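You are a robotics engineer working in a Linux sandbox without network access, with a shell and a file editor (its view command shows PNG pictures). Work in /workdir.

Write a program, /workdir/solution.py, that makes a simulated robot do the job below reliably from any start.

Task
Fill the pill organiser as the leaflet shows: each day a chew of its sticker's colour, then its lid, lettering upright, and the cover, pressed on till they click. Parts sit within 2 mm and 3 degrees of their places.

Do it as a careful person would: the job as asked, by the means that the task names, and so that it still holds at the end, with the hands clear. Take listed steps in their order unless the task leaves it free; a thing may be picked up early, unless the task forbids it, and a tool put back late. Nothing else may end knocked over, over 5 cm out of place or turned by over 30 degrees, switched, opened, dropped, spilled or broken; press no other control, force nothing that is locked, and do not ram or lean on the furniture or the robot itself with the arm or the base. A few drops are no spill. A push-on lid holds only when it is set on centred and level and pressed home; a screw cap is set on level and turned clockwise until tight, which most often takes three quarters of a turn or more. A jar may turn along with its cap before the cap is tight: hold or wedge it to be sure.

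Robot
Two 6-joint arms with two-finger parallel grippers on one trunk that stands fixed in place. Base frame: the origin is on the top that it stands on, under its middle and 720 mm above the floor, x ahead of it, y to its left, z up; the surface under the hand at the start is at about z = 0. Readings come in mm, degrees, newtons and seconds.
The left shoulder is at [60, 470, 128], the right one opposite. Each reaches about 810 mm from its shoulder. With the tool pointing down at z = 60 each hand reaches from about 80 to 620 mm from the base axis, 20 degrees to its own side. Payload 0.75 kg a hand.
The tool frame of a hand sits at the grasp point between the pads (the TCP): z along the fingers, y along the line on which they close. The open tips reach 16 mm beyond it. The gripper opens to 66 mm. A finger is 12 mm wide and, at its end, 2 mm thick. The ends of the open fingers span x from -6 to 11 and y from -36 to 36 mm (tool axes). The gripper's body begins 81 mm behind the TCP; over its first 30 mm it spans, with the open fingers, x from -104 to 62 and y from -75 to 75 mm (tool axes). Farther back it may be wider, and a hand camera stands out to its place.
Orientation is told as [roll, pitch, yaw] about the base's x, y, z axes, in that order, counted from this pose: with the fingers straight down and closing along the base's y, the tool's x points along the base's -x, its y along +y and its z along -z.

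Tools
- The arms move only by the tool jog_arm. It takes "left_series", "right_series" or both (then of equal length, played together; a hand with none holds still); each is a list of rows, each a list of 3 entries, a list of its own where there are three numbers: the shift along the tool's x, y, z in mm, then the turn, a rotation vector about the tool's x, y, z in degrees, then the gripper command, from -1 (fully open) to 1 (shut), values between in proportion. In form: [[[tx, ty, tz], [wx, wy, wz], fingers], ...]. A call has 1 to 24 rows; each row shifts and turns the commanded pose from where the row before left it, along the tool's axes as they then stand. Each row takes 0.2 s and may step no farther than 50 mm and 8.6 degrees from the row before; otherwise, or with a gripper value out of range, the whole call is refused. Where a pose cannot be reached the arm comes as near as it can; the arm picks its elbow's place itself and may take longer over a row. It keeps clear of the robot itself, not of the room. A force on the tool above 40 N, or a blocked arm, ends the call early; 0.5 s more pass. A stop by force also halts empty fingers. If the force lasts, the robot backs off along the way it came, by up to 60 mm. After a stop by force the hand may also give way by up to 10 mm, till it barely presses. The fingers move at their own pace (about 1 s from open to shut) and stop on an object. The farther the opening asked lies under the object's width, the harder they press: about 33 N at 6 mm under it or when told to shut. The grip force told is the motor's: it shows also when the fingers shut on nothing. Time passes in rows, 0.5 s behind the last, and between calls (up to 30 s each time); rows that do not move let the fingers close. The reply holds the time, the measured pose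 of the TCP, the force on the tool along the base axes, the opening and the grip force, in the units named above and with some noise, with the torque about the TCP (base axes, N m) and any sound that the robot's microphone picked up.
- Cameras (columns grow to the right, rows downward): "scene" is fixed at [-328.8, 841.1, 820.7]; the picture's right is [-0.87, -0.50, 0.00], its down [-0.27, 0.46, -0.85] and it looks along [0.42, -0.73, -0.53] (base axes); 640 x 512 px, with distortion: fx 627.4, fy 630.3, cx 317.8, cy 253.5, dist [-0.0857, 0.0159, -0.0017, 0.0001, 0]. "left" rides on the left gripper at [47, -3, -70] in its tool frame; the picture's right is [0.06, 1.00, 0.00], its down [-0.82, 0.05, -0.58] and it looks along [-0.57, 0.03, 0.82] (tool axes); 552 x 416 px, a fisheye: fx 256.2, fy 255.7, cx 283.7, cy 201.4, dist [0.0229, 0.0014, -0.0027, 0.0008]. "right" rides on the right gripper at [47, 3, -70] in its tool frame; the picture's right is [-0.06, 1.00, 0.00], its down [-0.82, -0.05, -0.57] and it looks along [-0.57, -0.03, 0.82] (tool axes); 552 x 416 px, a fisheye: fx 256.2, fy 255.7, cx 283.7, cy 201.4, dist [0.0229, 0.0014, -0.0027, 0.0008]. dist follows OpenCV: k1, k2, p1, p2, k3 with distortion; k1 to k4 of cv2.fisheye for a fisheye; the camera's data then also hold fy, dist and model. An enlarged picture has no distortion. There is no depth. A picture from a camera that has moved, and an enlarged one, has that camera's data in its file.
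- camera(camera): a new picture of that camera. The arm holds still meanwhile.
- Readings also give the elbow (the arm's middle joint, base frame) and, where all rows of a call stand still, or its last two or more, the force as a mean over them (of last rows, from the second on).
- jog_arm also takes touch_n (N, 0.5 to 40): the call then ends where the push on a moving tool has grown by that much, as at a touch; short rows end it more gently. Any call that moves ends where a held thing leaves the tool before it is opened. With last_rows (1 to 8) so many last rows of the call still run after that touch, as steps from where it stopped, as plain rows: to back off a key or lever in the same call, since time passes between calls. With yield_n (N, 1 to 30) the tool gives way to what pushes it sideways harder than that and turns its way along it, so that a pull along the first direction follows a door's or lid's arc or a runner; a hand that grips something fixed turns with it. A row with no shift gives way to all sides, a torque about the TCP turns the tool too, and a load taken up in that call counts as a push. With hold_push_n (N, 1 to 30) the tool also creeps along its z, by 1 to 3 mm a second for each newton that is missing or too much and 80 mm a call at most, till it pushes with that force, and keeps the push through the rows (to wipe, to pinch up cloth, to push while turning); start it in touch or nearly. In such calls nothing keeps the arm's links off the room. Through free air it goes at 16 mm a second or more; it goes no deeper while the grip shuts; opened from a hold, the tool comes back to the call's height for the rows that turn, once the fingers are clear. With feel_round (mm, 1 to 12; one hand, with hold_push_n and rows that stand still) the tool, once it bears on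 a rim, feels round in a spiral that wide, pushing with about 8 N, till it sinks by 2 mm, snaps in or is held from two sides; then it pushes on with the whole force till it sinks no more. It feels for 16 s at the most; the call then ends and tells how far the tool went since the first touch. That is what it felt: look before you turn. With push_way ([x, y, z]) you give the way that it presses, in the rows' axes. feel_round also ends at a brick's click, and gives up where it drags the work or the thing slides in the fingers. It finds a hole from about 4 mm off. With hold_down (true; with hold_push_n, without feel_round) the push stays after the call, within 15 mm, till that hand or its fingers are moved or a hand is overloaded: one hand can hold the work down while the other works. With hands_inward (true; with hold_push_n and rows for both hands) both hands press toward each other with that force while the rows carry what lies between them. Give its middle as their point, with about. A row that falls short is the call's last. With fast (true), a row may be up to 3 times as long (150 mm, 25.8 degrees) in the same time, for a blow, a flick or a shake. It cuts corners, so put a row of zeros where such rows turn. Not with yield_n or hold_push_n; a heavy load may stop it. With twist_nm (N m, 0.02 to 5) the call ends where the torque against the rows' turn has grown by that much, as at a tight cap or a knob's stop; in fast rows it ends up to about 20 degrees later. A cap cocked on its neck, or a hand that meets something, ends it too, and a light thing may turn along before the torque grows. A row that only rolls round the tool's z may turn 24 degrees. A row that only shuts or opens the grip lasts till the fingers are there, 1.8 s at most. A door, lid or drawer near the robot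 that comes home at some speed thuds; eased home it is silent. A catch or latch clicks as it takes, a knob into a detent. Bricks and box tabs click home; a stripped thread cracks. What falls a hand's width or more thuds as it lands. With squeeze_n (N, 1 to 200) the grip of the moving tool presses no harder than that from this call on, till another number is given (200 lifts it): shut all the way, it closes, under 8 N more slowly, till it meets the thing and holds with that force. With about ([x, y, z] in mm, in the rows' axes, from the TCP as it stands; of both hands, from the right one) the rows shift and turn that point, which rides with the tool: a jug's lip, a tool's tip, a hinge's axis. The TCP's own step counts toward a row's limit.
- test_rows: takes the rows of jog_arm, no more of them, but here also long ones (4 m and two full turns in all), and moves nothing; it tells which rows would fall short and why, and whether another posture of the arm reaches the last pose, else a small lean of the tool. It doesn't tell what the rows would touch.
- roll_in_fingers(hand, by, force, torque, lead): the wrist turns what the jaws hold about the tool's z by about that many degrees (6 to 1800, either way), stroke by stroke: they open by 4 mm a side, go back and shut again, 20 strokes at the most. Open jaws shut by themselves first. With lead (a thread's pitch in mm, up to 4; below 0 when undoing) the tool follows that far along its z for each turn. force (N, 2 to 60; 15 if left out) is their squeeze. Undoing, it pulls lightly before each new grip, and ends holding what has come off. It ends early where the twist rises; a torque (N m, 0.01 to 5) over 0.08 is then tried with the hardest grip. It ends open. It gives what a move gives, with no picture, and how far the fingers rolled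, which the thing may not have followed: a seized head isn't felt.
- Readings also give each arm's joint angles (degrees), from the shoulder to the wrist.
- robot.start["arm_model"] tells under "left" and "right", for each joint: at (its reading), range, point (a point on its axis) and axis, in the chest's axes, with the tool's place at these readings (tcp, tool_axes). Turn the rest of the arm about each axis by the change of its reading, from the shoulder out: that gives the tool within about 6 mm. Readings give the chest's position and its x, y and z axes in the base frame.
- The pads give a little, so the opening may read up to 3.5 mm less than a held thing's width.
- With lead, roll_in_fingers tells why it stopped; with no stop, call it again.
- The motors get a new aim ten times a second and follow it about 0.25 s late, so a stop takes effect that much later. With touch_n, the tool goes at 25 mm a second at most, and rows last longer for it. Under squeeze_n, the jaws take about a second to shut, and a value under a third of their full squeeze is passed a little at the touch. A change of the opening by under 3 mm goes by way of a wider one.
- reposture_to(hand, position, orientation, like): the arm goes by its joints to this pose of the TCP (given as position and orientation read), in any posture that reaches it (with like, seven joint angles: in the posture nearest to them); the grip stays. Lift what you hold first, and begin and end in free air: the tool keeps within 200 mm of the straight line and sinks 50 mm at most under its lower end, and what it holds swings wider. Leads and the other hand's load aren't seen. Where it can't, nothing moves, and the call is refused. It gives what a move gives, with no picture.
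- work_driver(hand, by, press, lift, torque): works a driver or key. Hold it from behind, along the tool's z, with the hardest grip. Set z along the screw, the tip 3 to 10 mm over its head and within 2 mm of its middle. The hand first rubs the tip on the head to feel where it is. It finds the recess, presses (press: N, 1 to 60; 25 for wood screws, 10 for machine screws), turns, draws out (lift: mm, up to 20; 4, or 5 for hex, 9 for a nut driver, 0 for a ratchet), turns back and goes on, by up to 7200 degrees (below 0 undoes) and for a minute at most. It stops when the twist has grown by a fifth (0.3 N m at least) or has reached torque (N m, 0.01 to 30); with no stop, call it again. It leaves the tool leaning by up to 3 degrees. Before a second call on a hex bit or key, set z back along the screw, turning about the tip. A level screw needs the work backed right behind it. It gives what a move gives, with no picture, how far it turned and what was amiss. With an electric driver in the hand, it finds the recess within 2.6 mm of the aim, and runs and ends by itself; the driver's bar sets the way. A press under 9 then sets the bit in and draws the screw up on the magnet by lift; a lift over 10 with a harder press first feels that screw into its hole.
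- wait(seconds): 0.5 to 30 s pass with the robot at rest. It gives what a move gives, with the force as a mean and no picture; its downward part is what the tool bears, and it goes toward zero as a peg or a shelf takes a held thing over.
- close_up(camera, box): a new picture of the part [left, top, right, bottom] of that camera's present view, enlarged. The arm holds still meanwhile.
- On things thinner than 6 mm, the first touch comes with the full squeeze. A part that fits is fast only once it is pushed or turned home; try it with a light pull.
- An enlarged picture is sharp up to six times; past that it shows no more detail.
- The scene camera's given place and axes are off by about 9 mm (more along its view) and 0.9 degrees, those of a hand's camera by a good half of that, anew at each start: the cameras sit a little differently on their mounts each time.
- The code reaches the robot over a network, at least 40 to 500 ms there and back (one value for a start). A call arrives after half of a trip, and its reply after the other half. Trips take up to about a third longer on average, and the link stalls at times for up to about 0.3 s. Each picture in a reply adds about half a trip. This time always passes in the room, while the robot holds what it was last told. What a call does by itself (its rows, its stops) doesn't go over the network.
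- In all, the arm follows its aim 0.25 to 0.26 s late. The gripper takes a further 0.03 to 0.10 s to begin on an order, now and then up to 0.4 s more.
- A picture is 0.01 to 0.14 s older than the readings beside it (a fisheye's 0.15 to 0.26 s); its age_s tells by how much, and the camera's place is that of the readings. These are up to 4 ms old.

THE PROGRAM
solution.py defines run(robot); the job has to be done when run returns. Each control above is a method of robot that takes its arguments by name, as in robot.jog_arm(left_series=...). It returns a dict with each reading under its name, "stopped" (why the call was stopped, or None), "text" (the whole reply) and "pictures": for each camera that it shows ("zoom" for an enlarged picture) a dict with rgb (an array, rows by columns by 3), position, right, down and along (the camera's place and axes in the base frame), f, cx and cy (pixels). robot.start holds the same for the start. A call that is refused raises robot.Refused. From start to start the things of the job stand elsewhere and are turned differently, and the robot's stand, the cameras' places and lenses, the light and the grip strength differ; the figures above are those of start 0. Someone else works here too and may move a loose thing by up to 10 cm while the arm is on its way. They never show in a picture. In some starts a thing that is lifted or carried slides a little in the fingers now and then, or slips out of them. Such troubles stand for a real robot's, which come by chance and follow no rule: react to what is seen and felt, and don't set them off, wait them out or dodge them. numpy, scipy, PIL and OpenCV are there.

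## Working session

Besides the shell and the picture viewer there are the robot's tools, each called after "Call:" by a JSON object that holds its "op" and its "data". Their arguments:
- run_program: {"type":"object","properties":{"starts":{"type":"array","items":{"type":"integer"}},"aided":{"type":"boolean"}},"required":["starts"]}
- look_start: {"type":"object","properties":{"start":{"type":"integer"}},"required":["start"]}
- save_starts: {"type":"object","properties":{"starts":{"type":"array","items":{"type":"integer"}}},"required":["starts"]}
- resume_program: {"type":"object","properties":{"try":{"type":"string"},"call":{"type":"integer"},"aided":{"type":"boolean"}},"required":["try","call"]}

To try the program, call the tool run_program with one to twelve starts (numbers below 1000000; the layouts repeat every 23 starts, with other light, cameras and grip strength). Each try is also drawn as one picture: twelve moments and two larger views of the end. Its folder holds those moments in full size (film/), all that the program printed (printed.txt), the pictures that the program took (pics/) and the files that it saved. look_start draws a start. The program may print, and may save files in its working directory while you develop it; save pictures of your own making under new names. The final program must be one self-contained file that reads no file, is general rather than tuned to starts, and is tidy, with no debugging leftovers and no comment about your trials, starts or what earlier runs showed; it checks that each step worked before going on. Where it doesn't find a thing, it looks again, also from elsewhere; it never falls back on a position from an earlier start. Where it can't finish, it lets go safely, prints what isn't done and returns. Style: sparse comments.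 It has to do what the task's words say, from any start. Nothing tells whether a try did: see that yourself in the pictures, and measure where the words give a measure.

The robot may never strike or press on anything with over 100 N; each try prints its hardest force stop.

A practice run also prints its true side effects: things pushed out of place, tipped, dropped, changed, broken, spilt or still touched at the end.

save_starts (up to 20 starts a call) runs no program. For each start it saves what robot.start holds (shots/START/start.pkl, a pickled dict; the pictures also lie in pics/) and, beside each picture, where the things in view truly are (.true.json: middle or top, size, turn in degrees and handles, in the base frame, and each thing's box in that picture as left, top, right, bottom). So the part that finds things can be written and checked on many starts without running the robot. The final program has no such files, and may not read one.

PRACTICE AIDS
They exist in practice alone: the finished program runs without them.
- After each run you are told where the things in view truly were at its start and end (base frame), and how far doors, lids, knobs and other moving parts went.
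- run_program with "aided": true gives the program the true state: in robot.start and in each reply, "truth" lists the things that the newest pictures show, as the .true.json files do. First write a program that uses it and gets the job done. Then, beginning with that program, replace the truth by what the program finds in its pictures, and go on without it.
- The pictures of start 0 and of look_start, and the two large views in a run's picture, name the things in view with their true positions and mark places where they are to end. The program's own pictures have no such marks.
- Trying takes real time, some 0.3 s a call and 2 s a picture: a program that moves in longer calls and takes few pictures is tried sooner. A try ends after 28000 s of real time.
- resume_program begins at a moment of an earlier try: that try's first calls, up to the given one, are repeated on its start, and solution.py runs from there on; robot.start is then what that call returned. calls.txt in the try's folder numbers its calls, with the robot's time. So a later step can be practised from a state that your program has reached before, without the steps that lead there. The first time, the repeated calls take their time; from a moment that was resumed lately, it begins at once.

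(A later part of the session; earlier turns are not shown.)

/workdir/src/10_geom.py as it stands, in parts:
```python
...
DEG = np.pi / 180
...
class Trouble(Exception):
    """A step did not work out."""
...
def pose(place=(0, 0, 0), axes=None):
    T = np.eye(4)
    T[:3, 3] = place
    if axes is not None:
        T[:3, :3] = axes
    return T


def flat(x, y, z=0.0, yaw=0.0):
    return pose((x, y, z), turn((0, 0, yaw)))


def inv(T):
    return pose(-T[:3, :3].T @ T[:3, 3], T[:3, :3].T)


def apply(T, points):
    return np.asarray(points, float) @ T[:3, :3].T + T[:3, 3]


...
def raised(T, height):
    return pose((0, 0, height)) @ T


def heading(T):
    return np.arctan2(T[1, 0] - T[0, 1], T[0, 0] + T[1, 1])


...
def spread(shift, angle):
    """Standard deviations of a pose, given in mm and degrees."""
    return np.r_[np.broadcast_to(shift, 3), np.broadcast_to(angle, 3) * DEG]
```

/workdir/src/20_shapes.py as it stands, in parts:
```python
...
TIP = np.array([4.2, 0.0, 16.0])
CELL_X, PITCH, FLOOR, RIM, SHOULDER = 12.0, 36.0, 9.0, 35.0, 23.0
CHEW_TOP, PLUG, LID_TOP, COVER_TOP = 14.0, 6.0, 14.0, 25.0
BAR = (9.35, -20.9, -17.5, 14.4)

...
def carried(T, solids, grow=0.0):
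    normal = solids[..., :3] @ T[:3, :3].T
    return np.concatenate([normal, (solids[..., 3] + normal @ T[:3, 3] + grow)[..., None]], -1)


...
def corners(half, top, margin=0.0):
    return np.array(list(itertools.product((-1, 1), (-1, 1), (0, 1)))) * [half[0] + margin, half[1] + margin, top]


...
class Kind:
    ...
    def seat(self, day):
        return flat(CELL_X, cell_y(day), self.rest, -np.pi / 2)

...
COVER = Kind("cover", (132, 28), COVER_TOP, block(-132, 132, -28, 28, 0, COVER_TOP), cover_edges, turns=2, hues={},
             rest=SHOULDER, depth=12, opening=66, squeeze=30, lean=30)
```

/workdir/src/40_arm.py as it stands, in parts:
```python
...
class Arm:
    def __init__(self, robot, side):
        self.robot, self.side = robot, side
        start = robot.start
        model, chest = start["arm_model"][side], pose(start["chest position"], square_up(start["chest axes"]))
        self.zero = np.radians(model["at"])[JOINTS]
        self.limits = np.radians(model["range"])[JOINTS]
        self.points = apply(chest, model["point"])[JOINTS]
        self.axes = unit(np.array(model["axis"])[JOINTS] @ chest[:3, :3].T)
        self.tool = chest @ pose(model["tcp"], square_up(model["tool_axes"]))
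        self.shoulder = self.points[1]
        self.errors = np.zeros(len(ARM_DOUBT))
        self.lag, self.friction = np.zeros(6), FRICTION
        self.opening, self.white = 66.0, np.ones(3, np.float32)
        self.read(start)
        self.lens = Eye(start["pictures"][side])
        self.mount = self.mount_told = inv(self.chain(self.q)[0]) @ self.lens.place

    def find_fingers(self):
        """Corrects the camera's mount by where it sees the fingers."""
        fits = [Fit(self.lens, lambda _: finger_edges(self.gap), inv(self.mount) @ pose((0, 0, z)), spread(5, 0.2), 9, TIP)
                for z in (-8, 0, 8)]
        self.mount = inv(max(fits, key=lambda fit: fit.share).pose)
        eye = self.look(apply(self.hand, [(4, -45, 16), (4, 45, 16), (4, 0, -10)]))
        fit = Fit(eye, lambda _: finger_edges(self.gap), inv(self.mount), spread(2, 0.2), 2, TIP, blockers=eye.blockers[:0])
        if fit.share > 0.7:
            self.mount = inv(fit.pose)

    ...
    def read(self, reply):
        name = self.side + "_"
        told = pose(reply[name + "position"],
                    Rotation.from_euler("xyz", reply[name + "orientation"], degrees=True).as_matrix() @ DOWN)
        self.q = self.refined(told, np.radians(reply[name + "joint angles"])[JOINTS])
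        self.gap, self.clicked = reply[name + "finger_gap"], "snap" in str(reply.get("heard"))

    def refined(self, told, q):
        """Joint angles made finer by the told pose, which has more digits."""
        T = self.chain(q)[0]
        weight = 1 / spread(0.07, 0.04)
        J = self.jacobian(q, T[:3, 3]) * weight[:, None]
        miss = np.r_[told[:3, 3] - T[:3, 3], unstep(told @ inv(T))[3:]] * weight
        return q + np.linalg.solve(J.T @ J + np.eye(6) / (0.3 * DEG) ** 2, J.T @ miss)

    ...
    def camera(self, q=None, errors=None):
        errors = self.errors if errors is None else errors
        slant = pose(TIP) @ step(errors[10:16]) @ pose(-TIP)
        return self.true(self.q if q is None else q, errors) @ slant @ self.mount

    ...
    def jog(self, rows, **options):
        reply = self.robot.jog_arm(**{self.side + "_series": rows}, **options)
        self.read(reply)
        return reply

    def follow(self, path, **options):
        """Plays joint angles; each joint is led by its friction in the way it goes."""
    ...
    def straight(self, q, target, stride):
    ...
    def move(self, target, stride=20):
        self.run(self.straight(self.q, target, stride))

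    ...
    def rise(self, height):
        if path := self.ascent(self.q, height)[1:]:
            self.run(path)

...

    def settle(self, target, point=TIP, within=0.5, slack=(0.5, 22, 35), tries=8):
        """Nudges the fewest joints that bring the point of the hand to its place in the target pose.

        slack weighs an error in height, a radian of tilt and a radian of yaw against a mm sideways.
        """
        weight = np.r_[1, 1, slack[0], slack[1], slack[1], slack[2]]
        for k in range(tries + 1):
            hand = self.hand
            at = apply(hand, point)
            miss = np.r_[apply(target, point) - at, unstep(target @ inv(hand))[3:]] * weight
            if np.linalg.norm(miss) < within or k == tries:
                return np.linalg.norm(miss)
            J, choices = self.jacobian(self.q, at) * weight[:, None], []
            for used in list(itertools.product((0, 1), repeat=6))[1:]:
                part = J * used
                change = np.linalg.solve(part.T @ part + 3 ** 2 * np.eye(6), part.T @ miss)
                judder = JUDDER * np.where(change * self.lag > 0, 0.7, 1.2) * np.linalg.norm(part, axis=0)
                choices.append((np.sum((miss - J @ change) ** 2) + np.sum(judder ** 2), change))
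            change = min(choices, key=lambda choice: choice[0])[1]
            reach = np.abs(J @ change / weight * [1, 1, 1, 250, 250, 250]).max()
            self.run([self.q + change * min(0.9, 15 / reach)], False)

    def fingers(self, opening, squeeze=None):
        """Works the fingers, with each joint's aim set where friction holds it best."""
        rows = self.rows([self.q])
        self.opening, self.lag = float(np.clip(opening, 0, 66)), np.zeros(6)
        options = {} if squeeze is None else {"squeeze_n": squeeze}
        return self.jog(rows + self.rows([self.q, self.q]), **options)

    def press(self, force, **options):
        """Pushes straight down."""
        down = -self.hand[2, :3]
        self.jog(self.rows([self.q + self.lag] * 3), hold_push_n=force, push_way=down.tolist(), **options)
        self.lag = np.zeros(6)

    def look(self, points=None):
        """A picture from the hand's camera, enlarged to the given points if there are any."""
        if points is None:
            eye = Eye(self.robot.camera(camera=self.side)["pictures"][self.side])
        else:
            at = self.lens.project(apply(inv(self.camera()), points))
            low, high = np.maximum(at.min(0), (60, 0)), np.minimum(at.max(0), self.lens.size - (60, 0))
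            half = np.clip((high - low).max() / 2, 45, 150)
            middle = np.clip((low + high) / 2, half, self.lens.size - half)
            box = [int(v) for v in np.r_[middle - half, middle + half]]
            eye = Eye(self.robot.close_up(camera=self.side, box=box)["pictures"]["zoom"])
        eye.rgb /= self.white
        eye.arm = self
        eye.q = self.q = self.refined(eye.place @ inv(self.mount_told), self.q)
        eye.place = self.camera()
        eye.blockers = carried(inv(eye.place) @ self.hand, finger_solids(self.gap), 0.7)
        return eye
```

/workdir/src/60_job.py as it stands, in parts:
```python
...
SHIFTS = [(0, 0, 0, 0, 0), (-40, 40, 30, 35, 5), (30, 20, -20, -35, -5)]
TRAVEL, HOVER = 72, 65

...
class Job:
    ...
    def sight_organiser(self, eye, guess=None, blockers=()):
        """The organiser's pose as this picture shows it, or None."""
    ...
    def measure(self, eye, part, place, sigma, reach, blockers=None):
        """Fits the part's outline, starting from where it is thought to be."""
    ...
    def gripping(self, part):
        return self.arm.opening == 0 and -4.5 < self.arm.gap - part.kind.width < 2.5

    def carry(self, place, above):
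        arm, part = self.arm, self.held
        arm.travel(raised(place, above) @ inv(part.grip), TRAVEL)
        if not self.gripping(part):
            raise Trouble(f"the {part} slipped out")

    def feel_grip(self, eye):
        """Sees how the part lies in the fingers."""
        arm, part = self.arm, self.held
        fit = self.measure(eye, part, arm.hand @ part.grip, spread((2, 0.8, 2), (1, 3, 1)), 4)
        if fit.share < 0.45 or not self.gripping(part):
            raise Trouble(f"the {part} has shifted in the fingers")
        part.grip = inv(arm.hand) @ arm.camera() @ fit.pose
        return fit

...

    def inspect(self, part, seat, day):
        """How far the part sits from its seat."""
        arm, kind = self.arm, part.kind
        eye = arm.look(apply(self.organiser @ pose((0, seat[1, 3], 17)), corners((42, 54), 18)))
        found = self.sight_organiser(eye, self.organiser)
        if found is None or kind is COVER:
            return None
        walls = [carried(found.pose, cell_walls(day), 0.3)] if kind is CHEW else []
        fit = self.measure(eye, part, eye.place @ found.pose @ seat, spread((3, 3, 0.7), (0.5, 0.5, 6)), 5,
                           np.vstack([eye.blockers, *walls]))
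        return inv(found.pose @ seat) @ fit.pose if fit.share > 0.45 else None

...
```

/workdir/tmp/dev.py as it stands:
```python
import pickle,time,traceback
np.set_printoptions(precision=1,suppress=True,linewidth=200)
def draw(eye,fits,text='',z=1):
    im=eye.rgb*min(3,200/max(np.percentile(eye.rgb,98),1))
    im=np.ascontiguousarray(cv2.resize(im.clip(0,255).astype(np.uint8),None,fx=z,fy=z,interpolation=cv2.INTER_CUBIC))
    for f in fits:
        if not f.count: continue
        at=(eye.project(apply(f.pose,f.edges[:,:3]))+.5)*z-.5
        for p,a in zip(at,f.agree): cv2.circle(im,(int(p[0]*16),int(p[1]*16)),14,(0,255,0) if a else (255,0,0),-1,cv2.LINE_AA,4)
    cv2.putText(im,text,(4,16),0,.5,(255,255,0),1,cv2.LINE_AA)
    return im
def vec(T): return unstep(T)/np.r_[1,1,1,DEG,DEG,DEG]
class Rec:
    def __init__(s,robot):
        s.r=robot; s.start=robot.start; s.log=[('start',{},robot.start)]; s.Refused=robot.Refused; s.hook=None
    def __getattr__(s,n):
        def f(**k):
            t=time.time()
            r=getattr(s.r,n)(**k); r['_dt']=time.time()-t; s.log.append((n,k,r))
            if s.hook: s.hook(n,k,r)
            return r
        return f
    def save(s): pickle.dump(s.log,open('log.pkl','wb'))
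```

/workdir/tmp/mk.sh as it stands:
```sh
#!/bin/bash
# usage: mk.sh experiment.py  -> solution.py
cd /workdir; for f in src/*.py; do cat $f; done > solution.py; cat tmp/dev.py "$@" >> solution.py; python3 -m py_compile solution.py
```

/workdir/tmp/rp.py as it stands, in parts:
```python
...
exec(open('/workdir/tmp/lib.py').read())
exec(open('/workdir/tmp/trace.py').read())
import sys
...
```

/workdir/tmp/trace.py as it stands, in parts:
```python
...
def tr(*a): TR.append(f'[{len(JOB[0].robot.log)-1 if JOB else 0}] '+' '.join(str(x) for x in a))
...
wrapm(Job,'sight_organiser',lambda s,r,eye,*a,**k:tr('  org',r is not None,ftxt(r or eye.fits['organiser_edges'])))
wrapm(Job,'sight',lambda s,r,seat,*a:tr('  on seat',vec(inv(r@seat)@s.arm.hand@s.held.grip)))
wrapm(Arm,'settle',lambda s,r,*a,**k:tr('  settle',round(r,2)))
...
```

```bash
cd /workdir && python3 - <<'E'
import re
def sub(f,a,b,n=1):
    s=open(f).read(); assert s.count(a)>=1,(f,a); open(f,'w').write(s.replace(a,b) if n==0 else s.replace(a,b,n))
f='src/20_shapes.py'
sub(f,"CHEW_TOP, PLUG, LID_TOP, COVER_TOP = 14.0, 6.0, 14.0, 25.0","CHEW_TOP, PLUG, LID_TOP, COVER_TOP = 14.0, 6.0, 15.0, 25.0")
sub(f,"BAR = (9.35, -20.9, -17.5, 14.4)","BAR = (9.1, -20.7, -17.6, 15.4)")
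f='src/40_arm.py'
sub(f,"        eye.arm = self\n        eye.q = self.q = self.refined(eye.place @ inv(self.mount_told), self.q)\n        eye.place = self.camera()\n","        eye.arm, eye.q, eye.place = self, self.q, self.camera()\n")
sub(f,"self.mount = self.mount_told = inv(","self.mount = inv(")
sub(f,'''        """Works the fingers, with each joint's aim set where friction holds it best."""
        rows = self.rows([self.q])
        self.opening, self.lag = float(np.clip(opening, 0, 66)), np.zeros(6)
        options = {} if squeeze is None else {"squeeze_n": squeeze}
        return self.jog(rows + self.rows([self.q, self.q]), **options)
''','''        self.opening = float(np.clip(opening, 0, 66))
        options = {} if squeeze is None else {"squeeze_n": squeeze}
        return self.jog(self.rows([self.q + self.lag] * 2), **options)
''')
sub(f,"within=0.5, slack=(0.5, 22, 35), tries=8","within=0.7, slack=(0.5, 15, 25), tries=10")
f='src/60_job.py'
s=open(f).read()
a=s.index("    def feel_grip"); b=s.index("    def inspect")
s=s[:a]+'''    def feel_grip(self, eye, blockers=None):
        """Sees how the part lies in the fingers."""
        arm, part = self.arm, self.held
        fit = self.measure(eye, part, arm.hand @ part.grip, spread((2, 0.8, 2), (1, 3, 1)), 4, blockers)
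        if fit.share < 0.45 or not self.gripping(part):
            raise Trouble(f"the {part} has shifted in the fingers")
        return inv(arm.hand) @ arm.camera() @ fit.pose

    def sight(self, seat, organiser=None, free=True):
        """Compares the held part with the organiser in one picture; gives the organiser's pose."""
        arm, part = self.arm, self.held
        kind, near = part.kind, self.organiser if organiser is None else organiser
        view = np.vstack([apply(arm.hand @ part.grip, corners(kind.half, kind.top, 5)),
                          apply(near @ pose((0, seat[1, 3], 17)), corners((42, 54), 18))])
        eye = arm.look(None if kind is COVER else view)
        if free and kind is not COVER:
            part.grip = self.feel_grip(eye)
        held = [] if kind is COVER else [carried(inv(eye.place) @ arm.hand @ part.grip, kind.solid, 1)]
        fit = self.sight_organiser(eye, organiser, held)
        if fit is None:
            raise Trouble("the organiser is not seen well enough")
        return eye.place @ fit.pose

    def steer(self, place, above, within):
        grip = self.held.grip
        slack = (0.5, 40, 90) if self.held.kind is COVER else (0.4, 10, 25)
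        return self.arm.settle(raised(place, above) @ inv(grip), grip[:3, 3], within, slack, 14)

    def let_go(self, opening):
        arm = self.arm
        arm.fingers(opening)
        self.held = None
        hand = arm.hand
        arm.follow(arm.straight(arm.q, raised(hand, 14), 3))
        arm.rise(HOVER)

    def put_down(self, place):
        arm, part = self.arm, self.held
        self.carry(place, 8)
        part.grip = self.feel_grip(arm.look(apply(arm.hand @ part.grip, corners(part.kind.half, part.kind.top, 16))))
        self.steer(place, 0.3, 1.0)
        part.place, part.weight = flat(*(arm.hand @ part.grip)[:2, 3], 0, heading(arm.hand @ part.grip)), 1.0
        self.table.parts.append(part)
        self.let_go(part.kind.opening)

    def seat_chew(self, seat):
        arm, part = self.arm, self.held
        self.carry(self.organiser @ seat, RIM - FLOOR + 7)
        organiser = self.sight(seat)
        above = max(0.5, RELEASE - apply(seat @ inv(part.grip), TIP)[2])
        arm.move(raised(organiser @ seat, above + 2) @ inv(part.grip), 7)
        organiser = self.sight(seat, organiser, free=False)
        self.steer(organiser @ seat, above, 0.7)
        self.let_go(arm.gap + 3.3)

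    def snap_on(self, seat, clearance, force):
        arm, part = self.arm, self.held
        if part.kind is COVER:
            arm.move(raised(arm.hand, 12))
            part.grip = self.feel_grip(arm.look())
        self.carry(self.organiser @ seat, clearance + 7)
        organiser = None
        for _ in range(3):
            organiser = self.sight(seat, organiser)
            arm.move(raised(organiser @ seat, clearance + 2.5) @ inv(part.grip), 8)
            if part.kind is COVER:
                organiser = self.sight(seat, organiser)
            self.steer(organiser @ seat, clearance + 2, 0.9)
            arm.follow(arm.straight(arm.q, raised(organiser @ seat, 1.5) @ inv(part.grip), 3))
            if not arm.clicked:
                arm.press(force, feel_round=3)
            if arm.clicked:
                return self.let_go(part.kind.opening)
            arm.move(raised(organiser @ seat, clearance + 7) @ inv(part.grip), 8)
        raise Trouble(f"the {part} did not click")

'''+s[b:]
s=s.replace("TRAVEL, HOVER = 72, 65","TRAVEL, HOVER, RELEASE = 72, 65, 22.5")
open(f,'w').write(s)
f='tmp/trace.py'
sub(f,"lambda s,r,seat,*a:tr('  on seat'","lambda s,r,seat,*a,**k:tr('  on seat'")
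sub(f,"RES=[]\n","""RES=[]
_fg=Arm.fingers
def _fing(s,*a,**k):
    h=s.hand; r=_fg(s,*a,**k); tr('  fingers',round(s.opening,1),'gap',s.gap,'moved',vec(pose(-TIP)@inv(h)@s.hand@pose(TIP)),'elbow',int(s.q[2]/DEG)); return r
Arm.fingers=_fing
_rec=Job.recover; NREC=[0]; MAXREC=3
def _recover(s):
    NREC[0]+=1
    if NREC[0]>MAXREC: raise KeyboardInterrupt('too many troubles')
    _rec(s)
Job.recover=_recover
_tour=Job.tour; NT=[0]
def _tr(s,*a):
    NT[0]+=1; tr('TOUR',NT[0])
    if NT[0]>3: raise KeyboardInterrupt('too many tours')
    return _tour(s,*a)
Job.tour=_tr
""")
E
tmp/mk.sh tmp/trace.py
```

```text
(no output)
```

Call:
{"op": "run_program", "data": {"starts": [0,1,12], "aided": true}}

```text
start 0: the program ran to its end; ended at 589 s after 446 calls; force stops 0; side effects: none; picture: runs/016_start0/film.png
truly, at the start (base frame, mm): calcium chew middle [345.0, 181.0, 7.0], turned -69.0 degrees; iron chew middle [140.0, 135.0, 7.0], turned -126.0 degrees; calcium chew middle [183.0, -38.0, 7.0], turned -140.0 degrees; zinc chew middle [352.0, 103.0, 7.0], turned -167.0 degrees; iron chew middle [348.0, 287.0, 7.0], turned -123.0 degrees; calcium chew middle [226.0, 66.0, 7.0], turned 55.0 degrees; zinc chew middle [80.0, -60.0, 7.0], turned -177.0 degrees; monday lid middle [256.0, -294.0, 8.0], turned 91.0 degrees; tuesday lid middle [434.0, -341.0, 8.0], turned -75.0 degrees; wednesday lid middle [562.0, -345.0, 8.0], turned 71.0 degrees; thursday lid middle [157.0, -145.0, 8.0], turned 151.0 degrees; friday lid middle [350.0, -343.0, 8.0], turned 74.0 degrees; saturday lid middle [256.0, -513.0, 8.0], turned 51.0 degrees; sunday lid middle [232.0, -186.0, 8.0], turned -5.0 degrees; organiser cover middle [452.0, -57.0, 13.0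], turned -78.0 degrees; pill organiser middle [318.0, -90.0, 20.0], turned -90.0 degrees
truly, at the end (base frame, mm): calcium chew middle [330.0, 18.0, 16.0], turned 0.0 degrees; zinc chew middle [330.0, -196.0, 16.0], turned -91.0 degrees; iron chew middle [329.0, -19.0, 16.0], turned -1.0 degrees; calcium chew middle [330.0, -54.0, 16.0], turned 180.0 degrees; monday lid middle [330.0, 18.0, 37.0], turned -90.0 degrees; tuesday lid middle [330.0, -18.0, 37.0], turned -90.0 degrees; wednesday lid middle [330.0, -54.0, 37.0], turned -90.0 degrees; thursday lid middle [330.0, -90.0, 37.0], turned -90.0 degrees; friday lid middle [330.0, -126.0, 37.0], turned -90.0 degrees; saturday lid middle [330.0, -162.0, 37.0], turned -90.0 degrees; sunday lid middle [330.0, -198.0, 37.0], turned -90.0 degrees; organiser cover middle [330.0, -90.0, 35.0], turned 90.0 degrees; price ticket middle [230.0, 392.0, 29.0], turned -90.0 degrees; lane divider middle [377.0, 407.0, 30.0], turned -90.0 degrees; lane divider middle [377.0, 443.0, 30.0], turned -90.0 degrees; lane divider middle [377.0, 371.0, 30.0], turned -90.0 degrees
[250] the Monday lid was missed
c0:0.1/0.4 c1:1.6/0.9 c2:0.8/0.0 c3:1.4/1.3 c4:1.8/5.3 c5:0.5/0.4 c6:3.1/0.8 l0:0.3/0.4 l1:0.3/0.0 l2:0.4/0.2 l3:2.5/0.0 l4:0.2/0.2 l5:0.3/0.3 l6:0.2/0.1 c3:? calls 447 clock 588.9 real 824

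start 1: the program ran to its end; ended at 780 s after 476 calls; force stops 0; side effects: none; picture: runs/016_start1/film.png
truly, at the start (base frame, mm): calcium chew middle [414.0, 141.0, 7.0], turned 129.0 degrees; iron chew middle [479.0, 79.0, 7.0], turned -35.0 degrees; calcium chew middle [250.0, 106.0, 7.0], turned 116.0 degrees; zinc chew middle [328.0, 137.0, 7.0], turned -13.0 degrees; iron chew middle [298.0, 89.0, 7.0], turned 137.0 degrees; calcium chew middle [164.0, 64.0, 7.0], turned -97.0 degrees; zinc chew middle [284.0, 249.0, 7.0], turned -161.0 degrees; monday lid middle [516.0, -401.0, 8.0], turned 30.0 degrees; tuesday lid middle [203.0, -277.0, 8.0], turned 90.0 degrees; wednesday lid middle [403.0, -488.0, 8.0], turned -127.0 degrees; thursday lid middle [366.0, -322.0, 8.0], turned 23.0 degrees; friday lid middle [122.0, -92.0, 8.0], turned -55.0 degrees; saturday lid middle [264.0, -370.0, 8.0], turned -128.0 degrees; sunday lid middle [187.0, -446.0, 8.0], turned -122.0 degrees; organiser cover middle [463.0, -138.0, 13.0], turned -82.0 degrees; pill organiser middle [318.0, -90.0, 20.0], turned -90.0 degrees
truly, at the end (base frame, mm): calcium chew middle [330.0, 19.0, 16.0], turned -179.0 degrees; zinc chew middle [329.0, -198.0, 16.0], turned 179.0 degrees; iron chew middle [329.0, -16.0, 16.0], turned 90.0 degrees; calcium chew middle [331.0, -53.0, 16.0], turned -90.0 degrees; monday lid middle [331.0, 19.0, 37.0], turned -90.0 degrees; tuesday lid middle [331.0, -17.0, 37.0], turned -90.0 degrees; wednesday lid middle [331.0, -53.0, 37.0], turned -90.0 degrees; thursday lid middle [331.0, -89.0, 37.0], turned -90.0 degrees; friday lid middle [331.0, -125.0, 37.0], turned -90.0 degrees; saturday lid middle [331.0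, -161.0, 37.0], turned -90.0 degrees; sunday lid middle [187.0, -446.0, 8.0], turned -122.0 degrees; organiser cover middle [463.0, -138.0, 13.0], turned -82.0 degrees; lane divider middle [377.0, 443.0, 30.0], turned -90.0 degrees; lane divider middle [377.0, 407.0, 30.0], turned -90.0 degrees; lane divider middle [377.0, 371.0, 30.0], turned -90.0 degrees; ticket holder middle [230.0, 392.0, 8.0], turned -90.0 degrees
[440] the Saturday lid was missed
[475] Stopped: too many tries
c0:1.0/1.0 c1:2.3/1.0 c2:1.3/0.1 c3:1.5/0.5 c4:2.1/2.2 c5:0.5/0.0 c6:1.7/0.3 l0:0.1/0.0 l1:0.5/0.2 l2:0.5/0.4 l3:0.2/0.1 l4:0.1/0.0 l5:0.6/0.1 calls 477 clock 779.6 real 966

start 12: the program ran to its end; ended at 220 s after 161 calls; force stops 0; side effects: none; picture: runs/016_start12/film.png
truly, at the start (base frame, mm): calcium chew middle [485.0, -35.0, 7.0], turned -35.0 degrees; iron chew middle [231.0, -191.0, 7.0], turned -112.0 degrees; calcium chew middle [479.0, 150.0, 7.0], turned 156.0 degrees; zinc chew middle [259.0, 152.0, 7.0], turned 116.0 degrees; iron chew middle [392.0, 125.0, 7.0], turned 86.0 degrees; calcium chew middle [186.0, 159.0, 7.0], turned -52.0 degrees; zinc chew middle [178.0, -117.0, 7.0], turned -145.0 degrees; monday lid middle [354.0, -439.0, 8.0], turned 15.0 degrees; tuesday lid middle [193.0, -461.0, 8.0], turned -69.0 degrees; wednesday lid middle [48.0, -275.0, 8.0], turned -40.0 degrees; thursday lid middle [195.0, -369.0, 8.0], turned 37.0 degrees; friday lid middle [411.0, -392.0, 8.0], turned -1.0 degrees; saturday lid middle [395.0, -305.0, 8.0], turned -14.0 degrees; sunday lid middle [164.0, -258.0, 8.0], turned -28.0 degrees; organiser cover middle [424.0, -82.0, 13.0], turned -90.0 degrees; pill organiser middle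 [318.0, -90.0, 20.0], turned -90.0 degrees
truly, at the end (base frame, mm): calcium chew middle [485.0, -35.0, 7.0], turned -35.0 degrees; iron chew middle [328.0, -126.0, 16.0], turned -89.0 degrees; calcium chew middle [330.0, -53.0, 16.0], turned -179.0 degrees; zinc chew middle [259.0, 152.0, 7.0], turned 116.0 degrees; iron chew middle [329.0, -16.0, 16.0], turned -90.0 degrees; calcium chew middle [329.0, 18.0, 16.0], turned 90.0 degrees; zinc chew middle [329.0, -90.0, 16.0], turned -90.0 degrees; monday lid middle [354.0, -439.0, 8.0], turned 15.0 degrees; tuesday lid middle [193.0, -461.0, 8.0], turned -69.0 degrees; wednesday lid middle [48.0, -275.0, 8.0], turned -40.0 degrees; thursday lid middle [195.0, -369.0, 8.0], turned 37.0 degrees; friday lid middle [411.0, -392.0, 8.0], turned -1.0 degrees; saturday lid middle [395.0, -305.0, 8.0], turned -14.0 degrees; sunday lid middle [164.0, -258.0, 8.0], turned -28.0 degrees; organiser cover middle [424.0, -82.0, 13.0], turned -90.0 degrees; price ticket middle [230.0, 392.0, 29.0], turned -90.0 degrees
[158] the right arm does not reach
[159] Stopped: the right arm does not reach
c0:0.5/0.3 c1:1.7/0.8 c2:1.5/1.4 c3:0.1/0.1 c4:1.3/0.8 calls 162 clock 219.7 real 315
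```

```bash
cd /workdir; awk '/DONE pink chew 5/{exit}1' runs/016_start0/trace.txt | grep -v "org True" | tail -n +2 | cut -c1-170 | tail -n 52; grep DONE runs/016_*/trace.txt | grep chew | cut -c10-150
```

```text
[92]   settle 0.96
[103]   settle 1.32
[104]   fingers 0.0 gap 17.7 moved [ 1.5  1.7 -1.6 -0.6  0.   0.2] elbow 51
[104]   pick True pink chew 17.7 [-1.2  0.  -0.8  0.   0.8  0. ]
[107]   measure pink chew 1.00 82 [ 0.5  0.  -0.5 -0.3 -0.5  0.1]
[107]   on seat [ 2.3 -0.2 32.4 -0.4 -0.6  0.3]
[109]   on seat [ 0.4  1.   4.4 -0.2  0.1 -0.1]
[114]   settle 0.47
[115]   fingers 21.0 gap 20.6 moved [ 1.   0.7 -0.2 -0.2  0.2  0. ] elbow 75
[118]   measure pink chew 0.89 108 [ 0.5  0.6 -0.5 -0.1  0.   0. ]
[118] DONE pink chew 2 [ 0.5  0.6 -0.5 -0.1  0.   0. ] truth [-0.  0. 16.] yaw 0 tilt 0
[118] PLAN green chew right (0, 0) [ 85.2 -57.3  -0. ] -> [336.  -87.    9.   90.3]
[123]   measure green chew 1.00 124 [ 0.1  0.5 -0.5 -0.6  0.4 -1.5]
[125]   measure green chew 1.00 124 [-0.  -0.3 -1.4 -0.1  0.   0.1]
[126]   settle 1.34
[127]   settle 0.59
[128]   fingers 0.0 gap 17.7 moved [-0.2 -0.6  2.  -0.1 -0.2  0.5] elbow 103
[128]   pick True green chew 17.7 [-0.3  0.  -0.6  0.  -0.1  0. ]
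[130]   measure green chew 0.97 78 [-0.2  0.2  1.9 -0.1  0.9 -0.1]
[130]   on seat [ 2.1 -0.1 34.1  0.9  0.9  0. ]
[132]   on seat [-0.7  0.   5.5 -0.1  0.1  0.4]
[142]   settle 0.6
[143]   fingers 21.0 gap 20.6 moved [ 0.   0.6  0.3 -0.2  0.   0. ] elbow 85
[146]   measure green chew 0.85 94 [ 1.3 -0.3 -0.4 -0.1 -0.  -1.3]
[146] DONE green chew 3 [ 1.3 -0.3 -0.4 -0.1 -0.  -1.3] truth [ 1.  1. 16.] yaw -1 tilt 0
[146] PLAN brown chew right (0, 8) [ 144.9  137.9 -135. ] -> [ 336.2 -123.     9.    90.3]
[151]   measure brown chew 0.98 121 [ 0.3  0.3 -2.  -0.1 -0.9  1.4]
[153]   measure brown chew 0.96 114 [-0.2 -0.5  0.9  0.4 -0.1  0.3]
[155]   settle 1.42
[160]   settle 0.46
[161]   fingers 0.0 gap 17.5 moved [-0.4 -0.7  2.4  0.1  0.1  0.1] elbow 38
[161]   pick True brown chew 17.5 [-0.3  0.  -0.5  0.  -0.1  0. ]
[164]   measure brown chew 0.80 53 [ 0.4 -0.1  1.8 -0.1 -2.2 -0.1]
[164]   on seat [ 3.7  1.8 35.9  0.1 -2.6  0.1]
[166]   on seat [-0.2  0.1  6.9 -0.2 -0.2 -0.2]
[169]   settle 0.58
[170]   fingers 20.8 gap 20.6 moved [ 0.   0.  -0.2 -0.  -0.   0.1] elbow 84
[173]   measure brown chew 0.68 83 [-1.8 -0.3 -0.1 -0.2 -0.   5.3]
[173] DONE brown chew 4 [-1.8 -0.3 -0.1 -0.2 -0.   5.3] truth [ 1. -3. 16.] yaw 0 tilt 0
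[173] PLAN pink chew right (0, 0) [188.  -35.4 -49.4] -> [ 336.5 -158.9    9.    90.3]
[178]   measure pink chew 0.89 112 [-0.4  0.   0.4 -0.3 -0.7  1.5]
[180]   measure pink chew 1.00 124 [-0.3 -0.2  0.1 -0.1 -0.5  0.1]
[181]   settle 1.3
[188]   settle 0.6
[189]   fingers 0.0 gap 17.5 moved [-0.1 -0.1  0.3 -0.  -0.  -0.1] elbow 92
[189]   pick True pink chew 17.5 [-0.1  0.   0.6  0.   0.5  0. ]
[192]   measure pink chew 1.00 80 [-0.4  0.   0.8 -0.1 -1.1  0. ]
[192]   on seat [ 0.5 -0.2 33.9 -0.1 -1.   0.1]
[194]   on seat [-0.3 -0.   7.2 -0.2  0.1 -0. ]
[195]   settle 0.63
[196]   fingers 20.8 gap 20.6 moved [ 0.2 -0.2  0.5 -0.   0.1  0.1] elbow 100
[199]   measure pink chew 0.85 104 [-0.4 -0.1 -0.5 -0.1  0.  -0.4]
start0/trace.txt:[51] DONE pink chew 0 [ 0.  -0.1  0.9 -0.1 -0.1  0.4] truth [ 0.  0. 16.] yaw 0 tilt 0
start0/trace.txt:[81] DONE brown chew 1 [ 0.   1.6 -0.3 -0.   0.  -0.9] truth [-1.  0. 16.] yaw -1 tilt 0
start0/trace.txt:[118] DONE pink chew 2 [ 0.5  0.6 -0.5 -0.1  0.   0. ] truth [-0.  0. 16.] yaw 0 tilt 0
start0/trace.txt:[146] DONE green chew 3 [ 1.3 -0.3 -0.4 -0.1 -0.  -1.3] truth [ 1.  1. 16.] yaw -1 tilt 0
start0/trace.txt:[173] DONE brown chew 4 [-1.8 -0.3 -0.1 -0.2 -0.   5.3] truth [ 1. -3. 16.] yaw 0 tilt 0
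start0/trace.txt:[199] DONE pink chew 5 [-0.4 -0.1 -0.5 -0.1  0.  -0.4] truth [ 0. -1. 16.] yaw 0 tilt 0
start0/trace.txt:[240] DONE green chew 6 [ 3.   0.8 -0.5 -0.1 -0.  -0.8] truth [-1.  2. 16.] yaw -1 tilt 0
start1/trace.txt:[59] DONE pink chew 0 [ 0.3 -0.9 -0.2 -0.   0.   1. ] truth [-1.  0. 16.] yaw 1 tilt 0
start1/trace.txt:[97] DONE brown chew 1 [-1.5 -1.8 -0.6 -0.   0.  -1. ] truth [-2.  2. 16.] yaw 0 tilt 0
start1/trace.txt:[122] DONE pink chew 2 [ 1.3 -0.3 -0.1  0.1 -0.   0.1] truth [ 0.  1. 16.] yaw 0 tilt 0
start1/trace.txt:[148] DONE green chew 3 [-1.4 -0.4  0.4 -0.   0.  -0.5] truth [ 0.  1. 16.] yaw 0 tilt 0
start1/trace.txt:[203] DONE brown chew 4 [-2.  -0.6 -0.7  0.   0.  -2.2] truth [ 0.  2. 16.] yaw -2 tilt 0
start1/trace.txt:[232] DONE pink chew 5 [-0.1 -0.5 -0.7 -0.  -0.  -0. ] truth [ 1. -1. 16.] yaw 0 tilt 0
start1/trace.txt:[294] DONE green chew 6 [-0.  -1.7  0.5 -0.1 -0.  -0.3] truth [-1. -1. 16.] yaw -1 tilt 0
start12/trace.txt:[50] DONE pink chew 0 [ 0.1  0.5 -0.2 -0.1 -0.  -0.3] truth [-1.  0. 16.] yaw 0 tilt 0
start12/trace.txt:[77] DONE brown chew 1 [-1.6 -0.6  0.4  0.1 -0.  -0.8] truth [-1.  2. 16.] yaw 0 tilt 0
start12/trace.txt:[106] DONE pink chew 2 [ 1.3 -0.6 -0.3 -0.1  0.1  1.4] truth [ 1.  0. 16.] yaw 1 tilt 0
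start12/trace.txt:[134] DONE green chew 3 [ 0.1  0.  -0.1 -0.1  0.  -0.1] truth [ 0.  0. 16.] yaw 0 tilt 0
start12/trace.txt:[153] DONE brown chew 4 [-1.   0.8  0.4 -0.   0.   0.8] truth [-1. -0. 16.] yaw 1 tilt 0
```

```bash
cd /workdir && tail -n 42 runs/016_start1/trace.txt | cut -c1-220; echo; tail -n 14 runs/016_start12/trace.txt | cut -c1-220
```

```text
[441]   fingers 4.0 gap 4.0 moved [-0.2  0.2 -0.1 -0.1 -0.  -0.1] elbow 143
[444] PLAN Saturday lid right (180, 0) [ 184.9 -365.5 -130.2] -> [ 326.2 -163.6   29.   -90.5]
[449]   measure Saturday lid 0.93 163 [ 0.1 -0.3  0.  -0.3 -0.1 -0.1]
[451]   measure Saturday lid 0.91 166 [ 0.5 -0.4 -0.2 -0.5 -0.2  0.1]
[452]   settle 0.73
[453]   settle 0.61
[454]   fingers 0.0 gap 47.0 moved [ 1.1  0.2  0.7 -0.1  0.3 -0. ] elbow 153
[454]   pick True Saturday lid 47.0 [ 0.3  0.   0.1  0.  -0.1  0. ]
[456]   measure Saturday lid 0.88 129 [-1.1 -0.1  0.4 -0.2  1.1 -0.2]
[456]   org True 0.83 312 [ 0.5 -0.1  0.1  0.3  0.2 -0.1]
[456]   on seat [-1.8 -0.9 13.7 -0.   0.8  0.1]
[457]   settle 0.34
[459]   EVENT snap stopped in row 3 (right hand): it sank and bears again, or is held from two sides; the commanded pose is now t
[460]   fingers 60.0 gap 60.0 moved [-0.4  0.4 -0.  -0.1 -0.1  0. ] elbow 99
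[463]   org True 0.92 304 [-0.  -0.4 -0.4  0.2  0.2 -0.1]
[463]   measure Saturday lid 0.92 200 [-0.6 -0.   0.5  0.1  0.2  0.1]
[463] DONE Saturday lid 5 [-0.6 -0.   0.5  0.1  0.2  0.1] truth [ 0.  0. 37.] yaw 0 tilt 0
[463] PLAN Sunday lid right (0, 0) [ 180.5 -445.  -122. ] -> [ 325.9 -199.7   29.   -90.5]
[464]   REFUSED right hand would fall short: row 15, 16, 17 (row 15: the arm would meet the robot's body; short by 4.0 mm and 3.0 degrees; no clear posture reaches the last pose from here)
[464] PLAN Sunday lid right (180, 0) [ 180.5 -445.  -122. ] -> [ 325.9 -199.7   29.   -90.5]
[465]   REFUSED right hand would fall short: row 12, 13, 14, 15 (row 12: the arm would meet the robot's body; short by 10.0 mm and 1.0 degrees; no clear posture reaches the last pose from here)
[465] PLAN Sunday lid right (180, 8) [ 180.5 -445.  -122. ] -> [ 325.9 -199.7   29.   -90.5]
[466]   REFUSED right hand would fall short: row 11, 12, 13, 14 (row 11: the arm would meet the robot's body; short by 8.0 mm and 1.0 degrees; no clear posture reaches the last pose from here)
[466] PLAN Sunday lid right (0, -8) [ 180.5 -445.  -122. ] -> [ 325.9 -199.7   29.   -90.5]
[467]   REFUSED right hand would fall short: row 16, 17 (row 16: the arm would meet the robot's body; short by 20.0 mm and 8.0 degrees; no clear posture reaches the last pose from here)
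[467] PLAN Sunday lid right (180, -8) [ 180.5 -445.  -122. ] -> [ 325.9 -199.7   29.   -90.5]
[468]   REFUSED right hand would fall short: row 14, 15, 16, 17 (row 14: the arm would meet the robot's body; short by 11.0 mm and 1.0 degrees; no clear posture reaches the last pose from here)
[468] PLAN Sunday lid right (180, 15) [ 180.5 -445.  -122. ] -> [ 325.9 -199.7   29.   -90.5]
[469]   REFUSED right hand would fall short: row 11, 12, 13, 14 (row 11: the arm would meet the robot's body; short by 7.0 mm and 1.0 degrees; no clear posture reaches the last pose from here)
[469] PLAN Sunday lid right (0, 8) [ 180.5 -445.  -122. ] -> [ 325.9 -199.7   29.   -90.5]
[470]   REFUSED right hand would fall short: row 15, 16, 17 (row 15: the arm would meet the robot's body; short by 8.0 mm and 5.0 degrees; no clear posture reaches the last pose from here)
[470] PLAN Sunday lid right (180, 22) [ 180.5 -445.  -122. ] -> [ 325.9 -199.7   29.   -90.5]
[471]   REFUSED right hand would fall short: row 10, 11, 12, 13 (row 10: the arm would meet the robot's body; short by 6.0 mm and 1.0 degrees; no clear posture reaches the last pose from here; it does with the tool t
[471] PLAN Sunday lid right (0, -15) [ 180.5 -445.  -122. ] -> [ 325.9 -199.7   29.   -90.5]
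[472]   REFUSED right hand would fall short: row 16, 17 (row 16: the arm would meet the robot's body; short by 17.0 mm and 6.0 degrees; no clear posture reaches the last pose from here)
[472] PLAN Sunday lid right (180, -15) [ 180.5 -445.  -122. ] -> [ 325.9 -199.7   29.   -90.5]
[473]   REFUSED right hand would fall short: row 15, 16, 17, 18 (row 15: the arm would meet the robot's body; short by 16.0 mm and 2.0 degrees; no clear posture reaches the last pose from here)
[473] PLAN Sunday lid right (0, 15) [ 180.5 -445.  -122. ] -> [ 325.9 -199.7   29.   -90.5]
[474]   REFUSED right hand would fall short: row 15, 16, 17 (row 15: the arm would meet the robot's body; short by 13.0 mm and 9.0 degrees; no clear posture reaches the last pose from here)
[474] PLAN Sunday lid right (0, -22) [ 180.5 -445.  -122. ] -> [ 325.9 -199.7   29.   -90.5]
[475]   REFUSED right hand would fall short: row 16, 17 (row 16: the arm would meet the robot's body; short by 16.0 mm and 6.0 degrees; no clear posture reaches the last pose from here)
[475] PRINT Stopped: too many tries

[146]   org True 0.77 336 [-0.6 -0.4 -0.   0.1  0.3 -0.1]
[146]   on seat [ 1.9  0.7 39.1 -0.4 -2.6 -0.2]
[148]   org True 0.83 368 [-0.   0.1  0.2  0.1  0.1  0. ]
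[148]   on seat [-0.8 -0.3  9.5  0.1 -0.  -0.1]
[149]   settle 0.68
[150]   fingers 21.0 gap 20.5 moved [-0.1  0.8  1.8  0.3  0.5 -0.4] elbow 93
[153]   org True 0.85 377 [-0.6 -0.1  0.  -0.   0.2 -0. ]
[153]   measure brown chew 0.69 76 [-1.   0.8  0.4 -0.   0.   0.8]
[153] DONE brown chew 4 [-1.   0.8  0.4 -0.   0.   0.8] truth [-1. -0. 16.] yaw 1 tilt 0
[153] PLAN pink chew right (0, 15) [482.1 -39.5 146.3] -> [ 326.4 -163.3    9.    89.7]
[158]   measure pink chew 0.95 112 [-0.   0.4  0.2  0.1  0.1  1.2]
[158] PRINT the right arm does not reach
[159]   fingers 35.6 gap 35.6 moved [ 0.  -0.2  0.7 -0.2 -0.1 -0.1] elbow 22
[159] PRINT Stopped: the right arm does not reach
```

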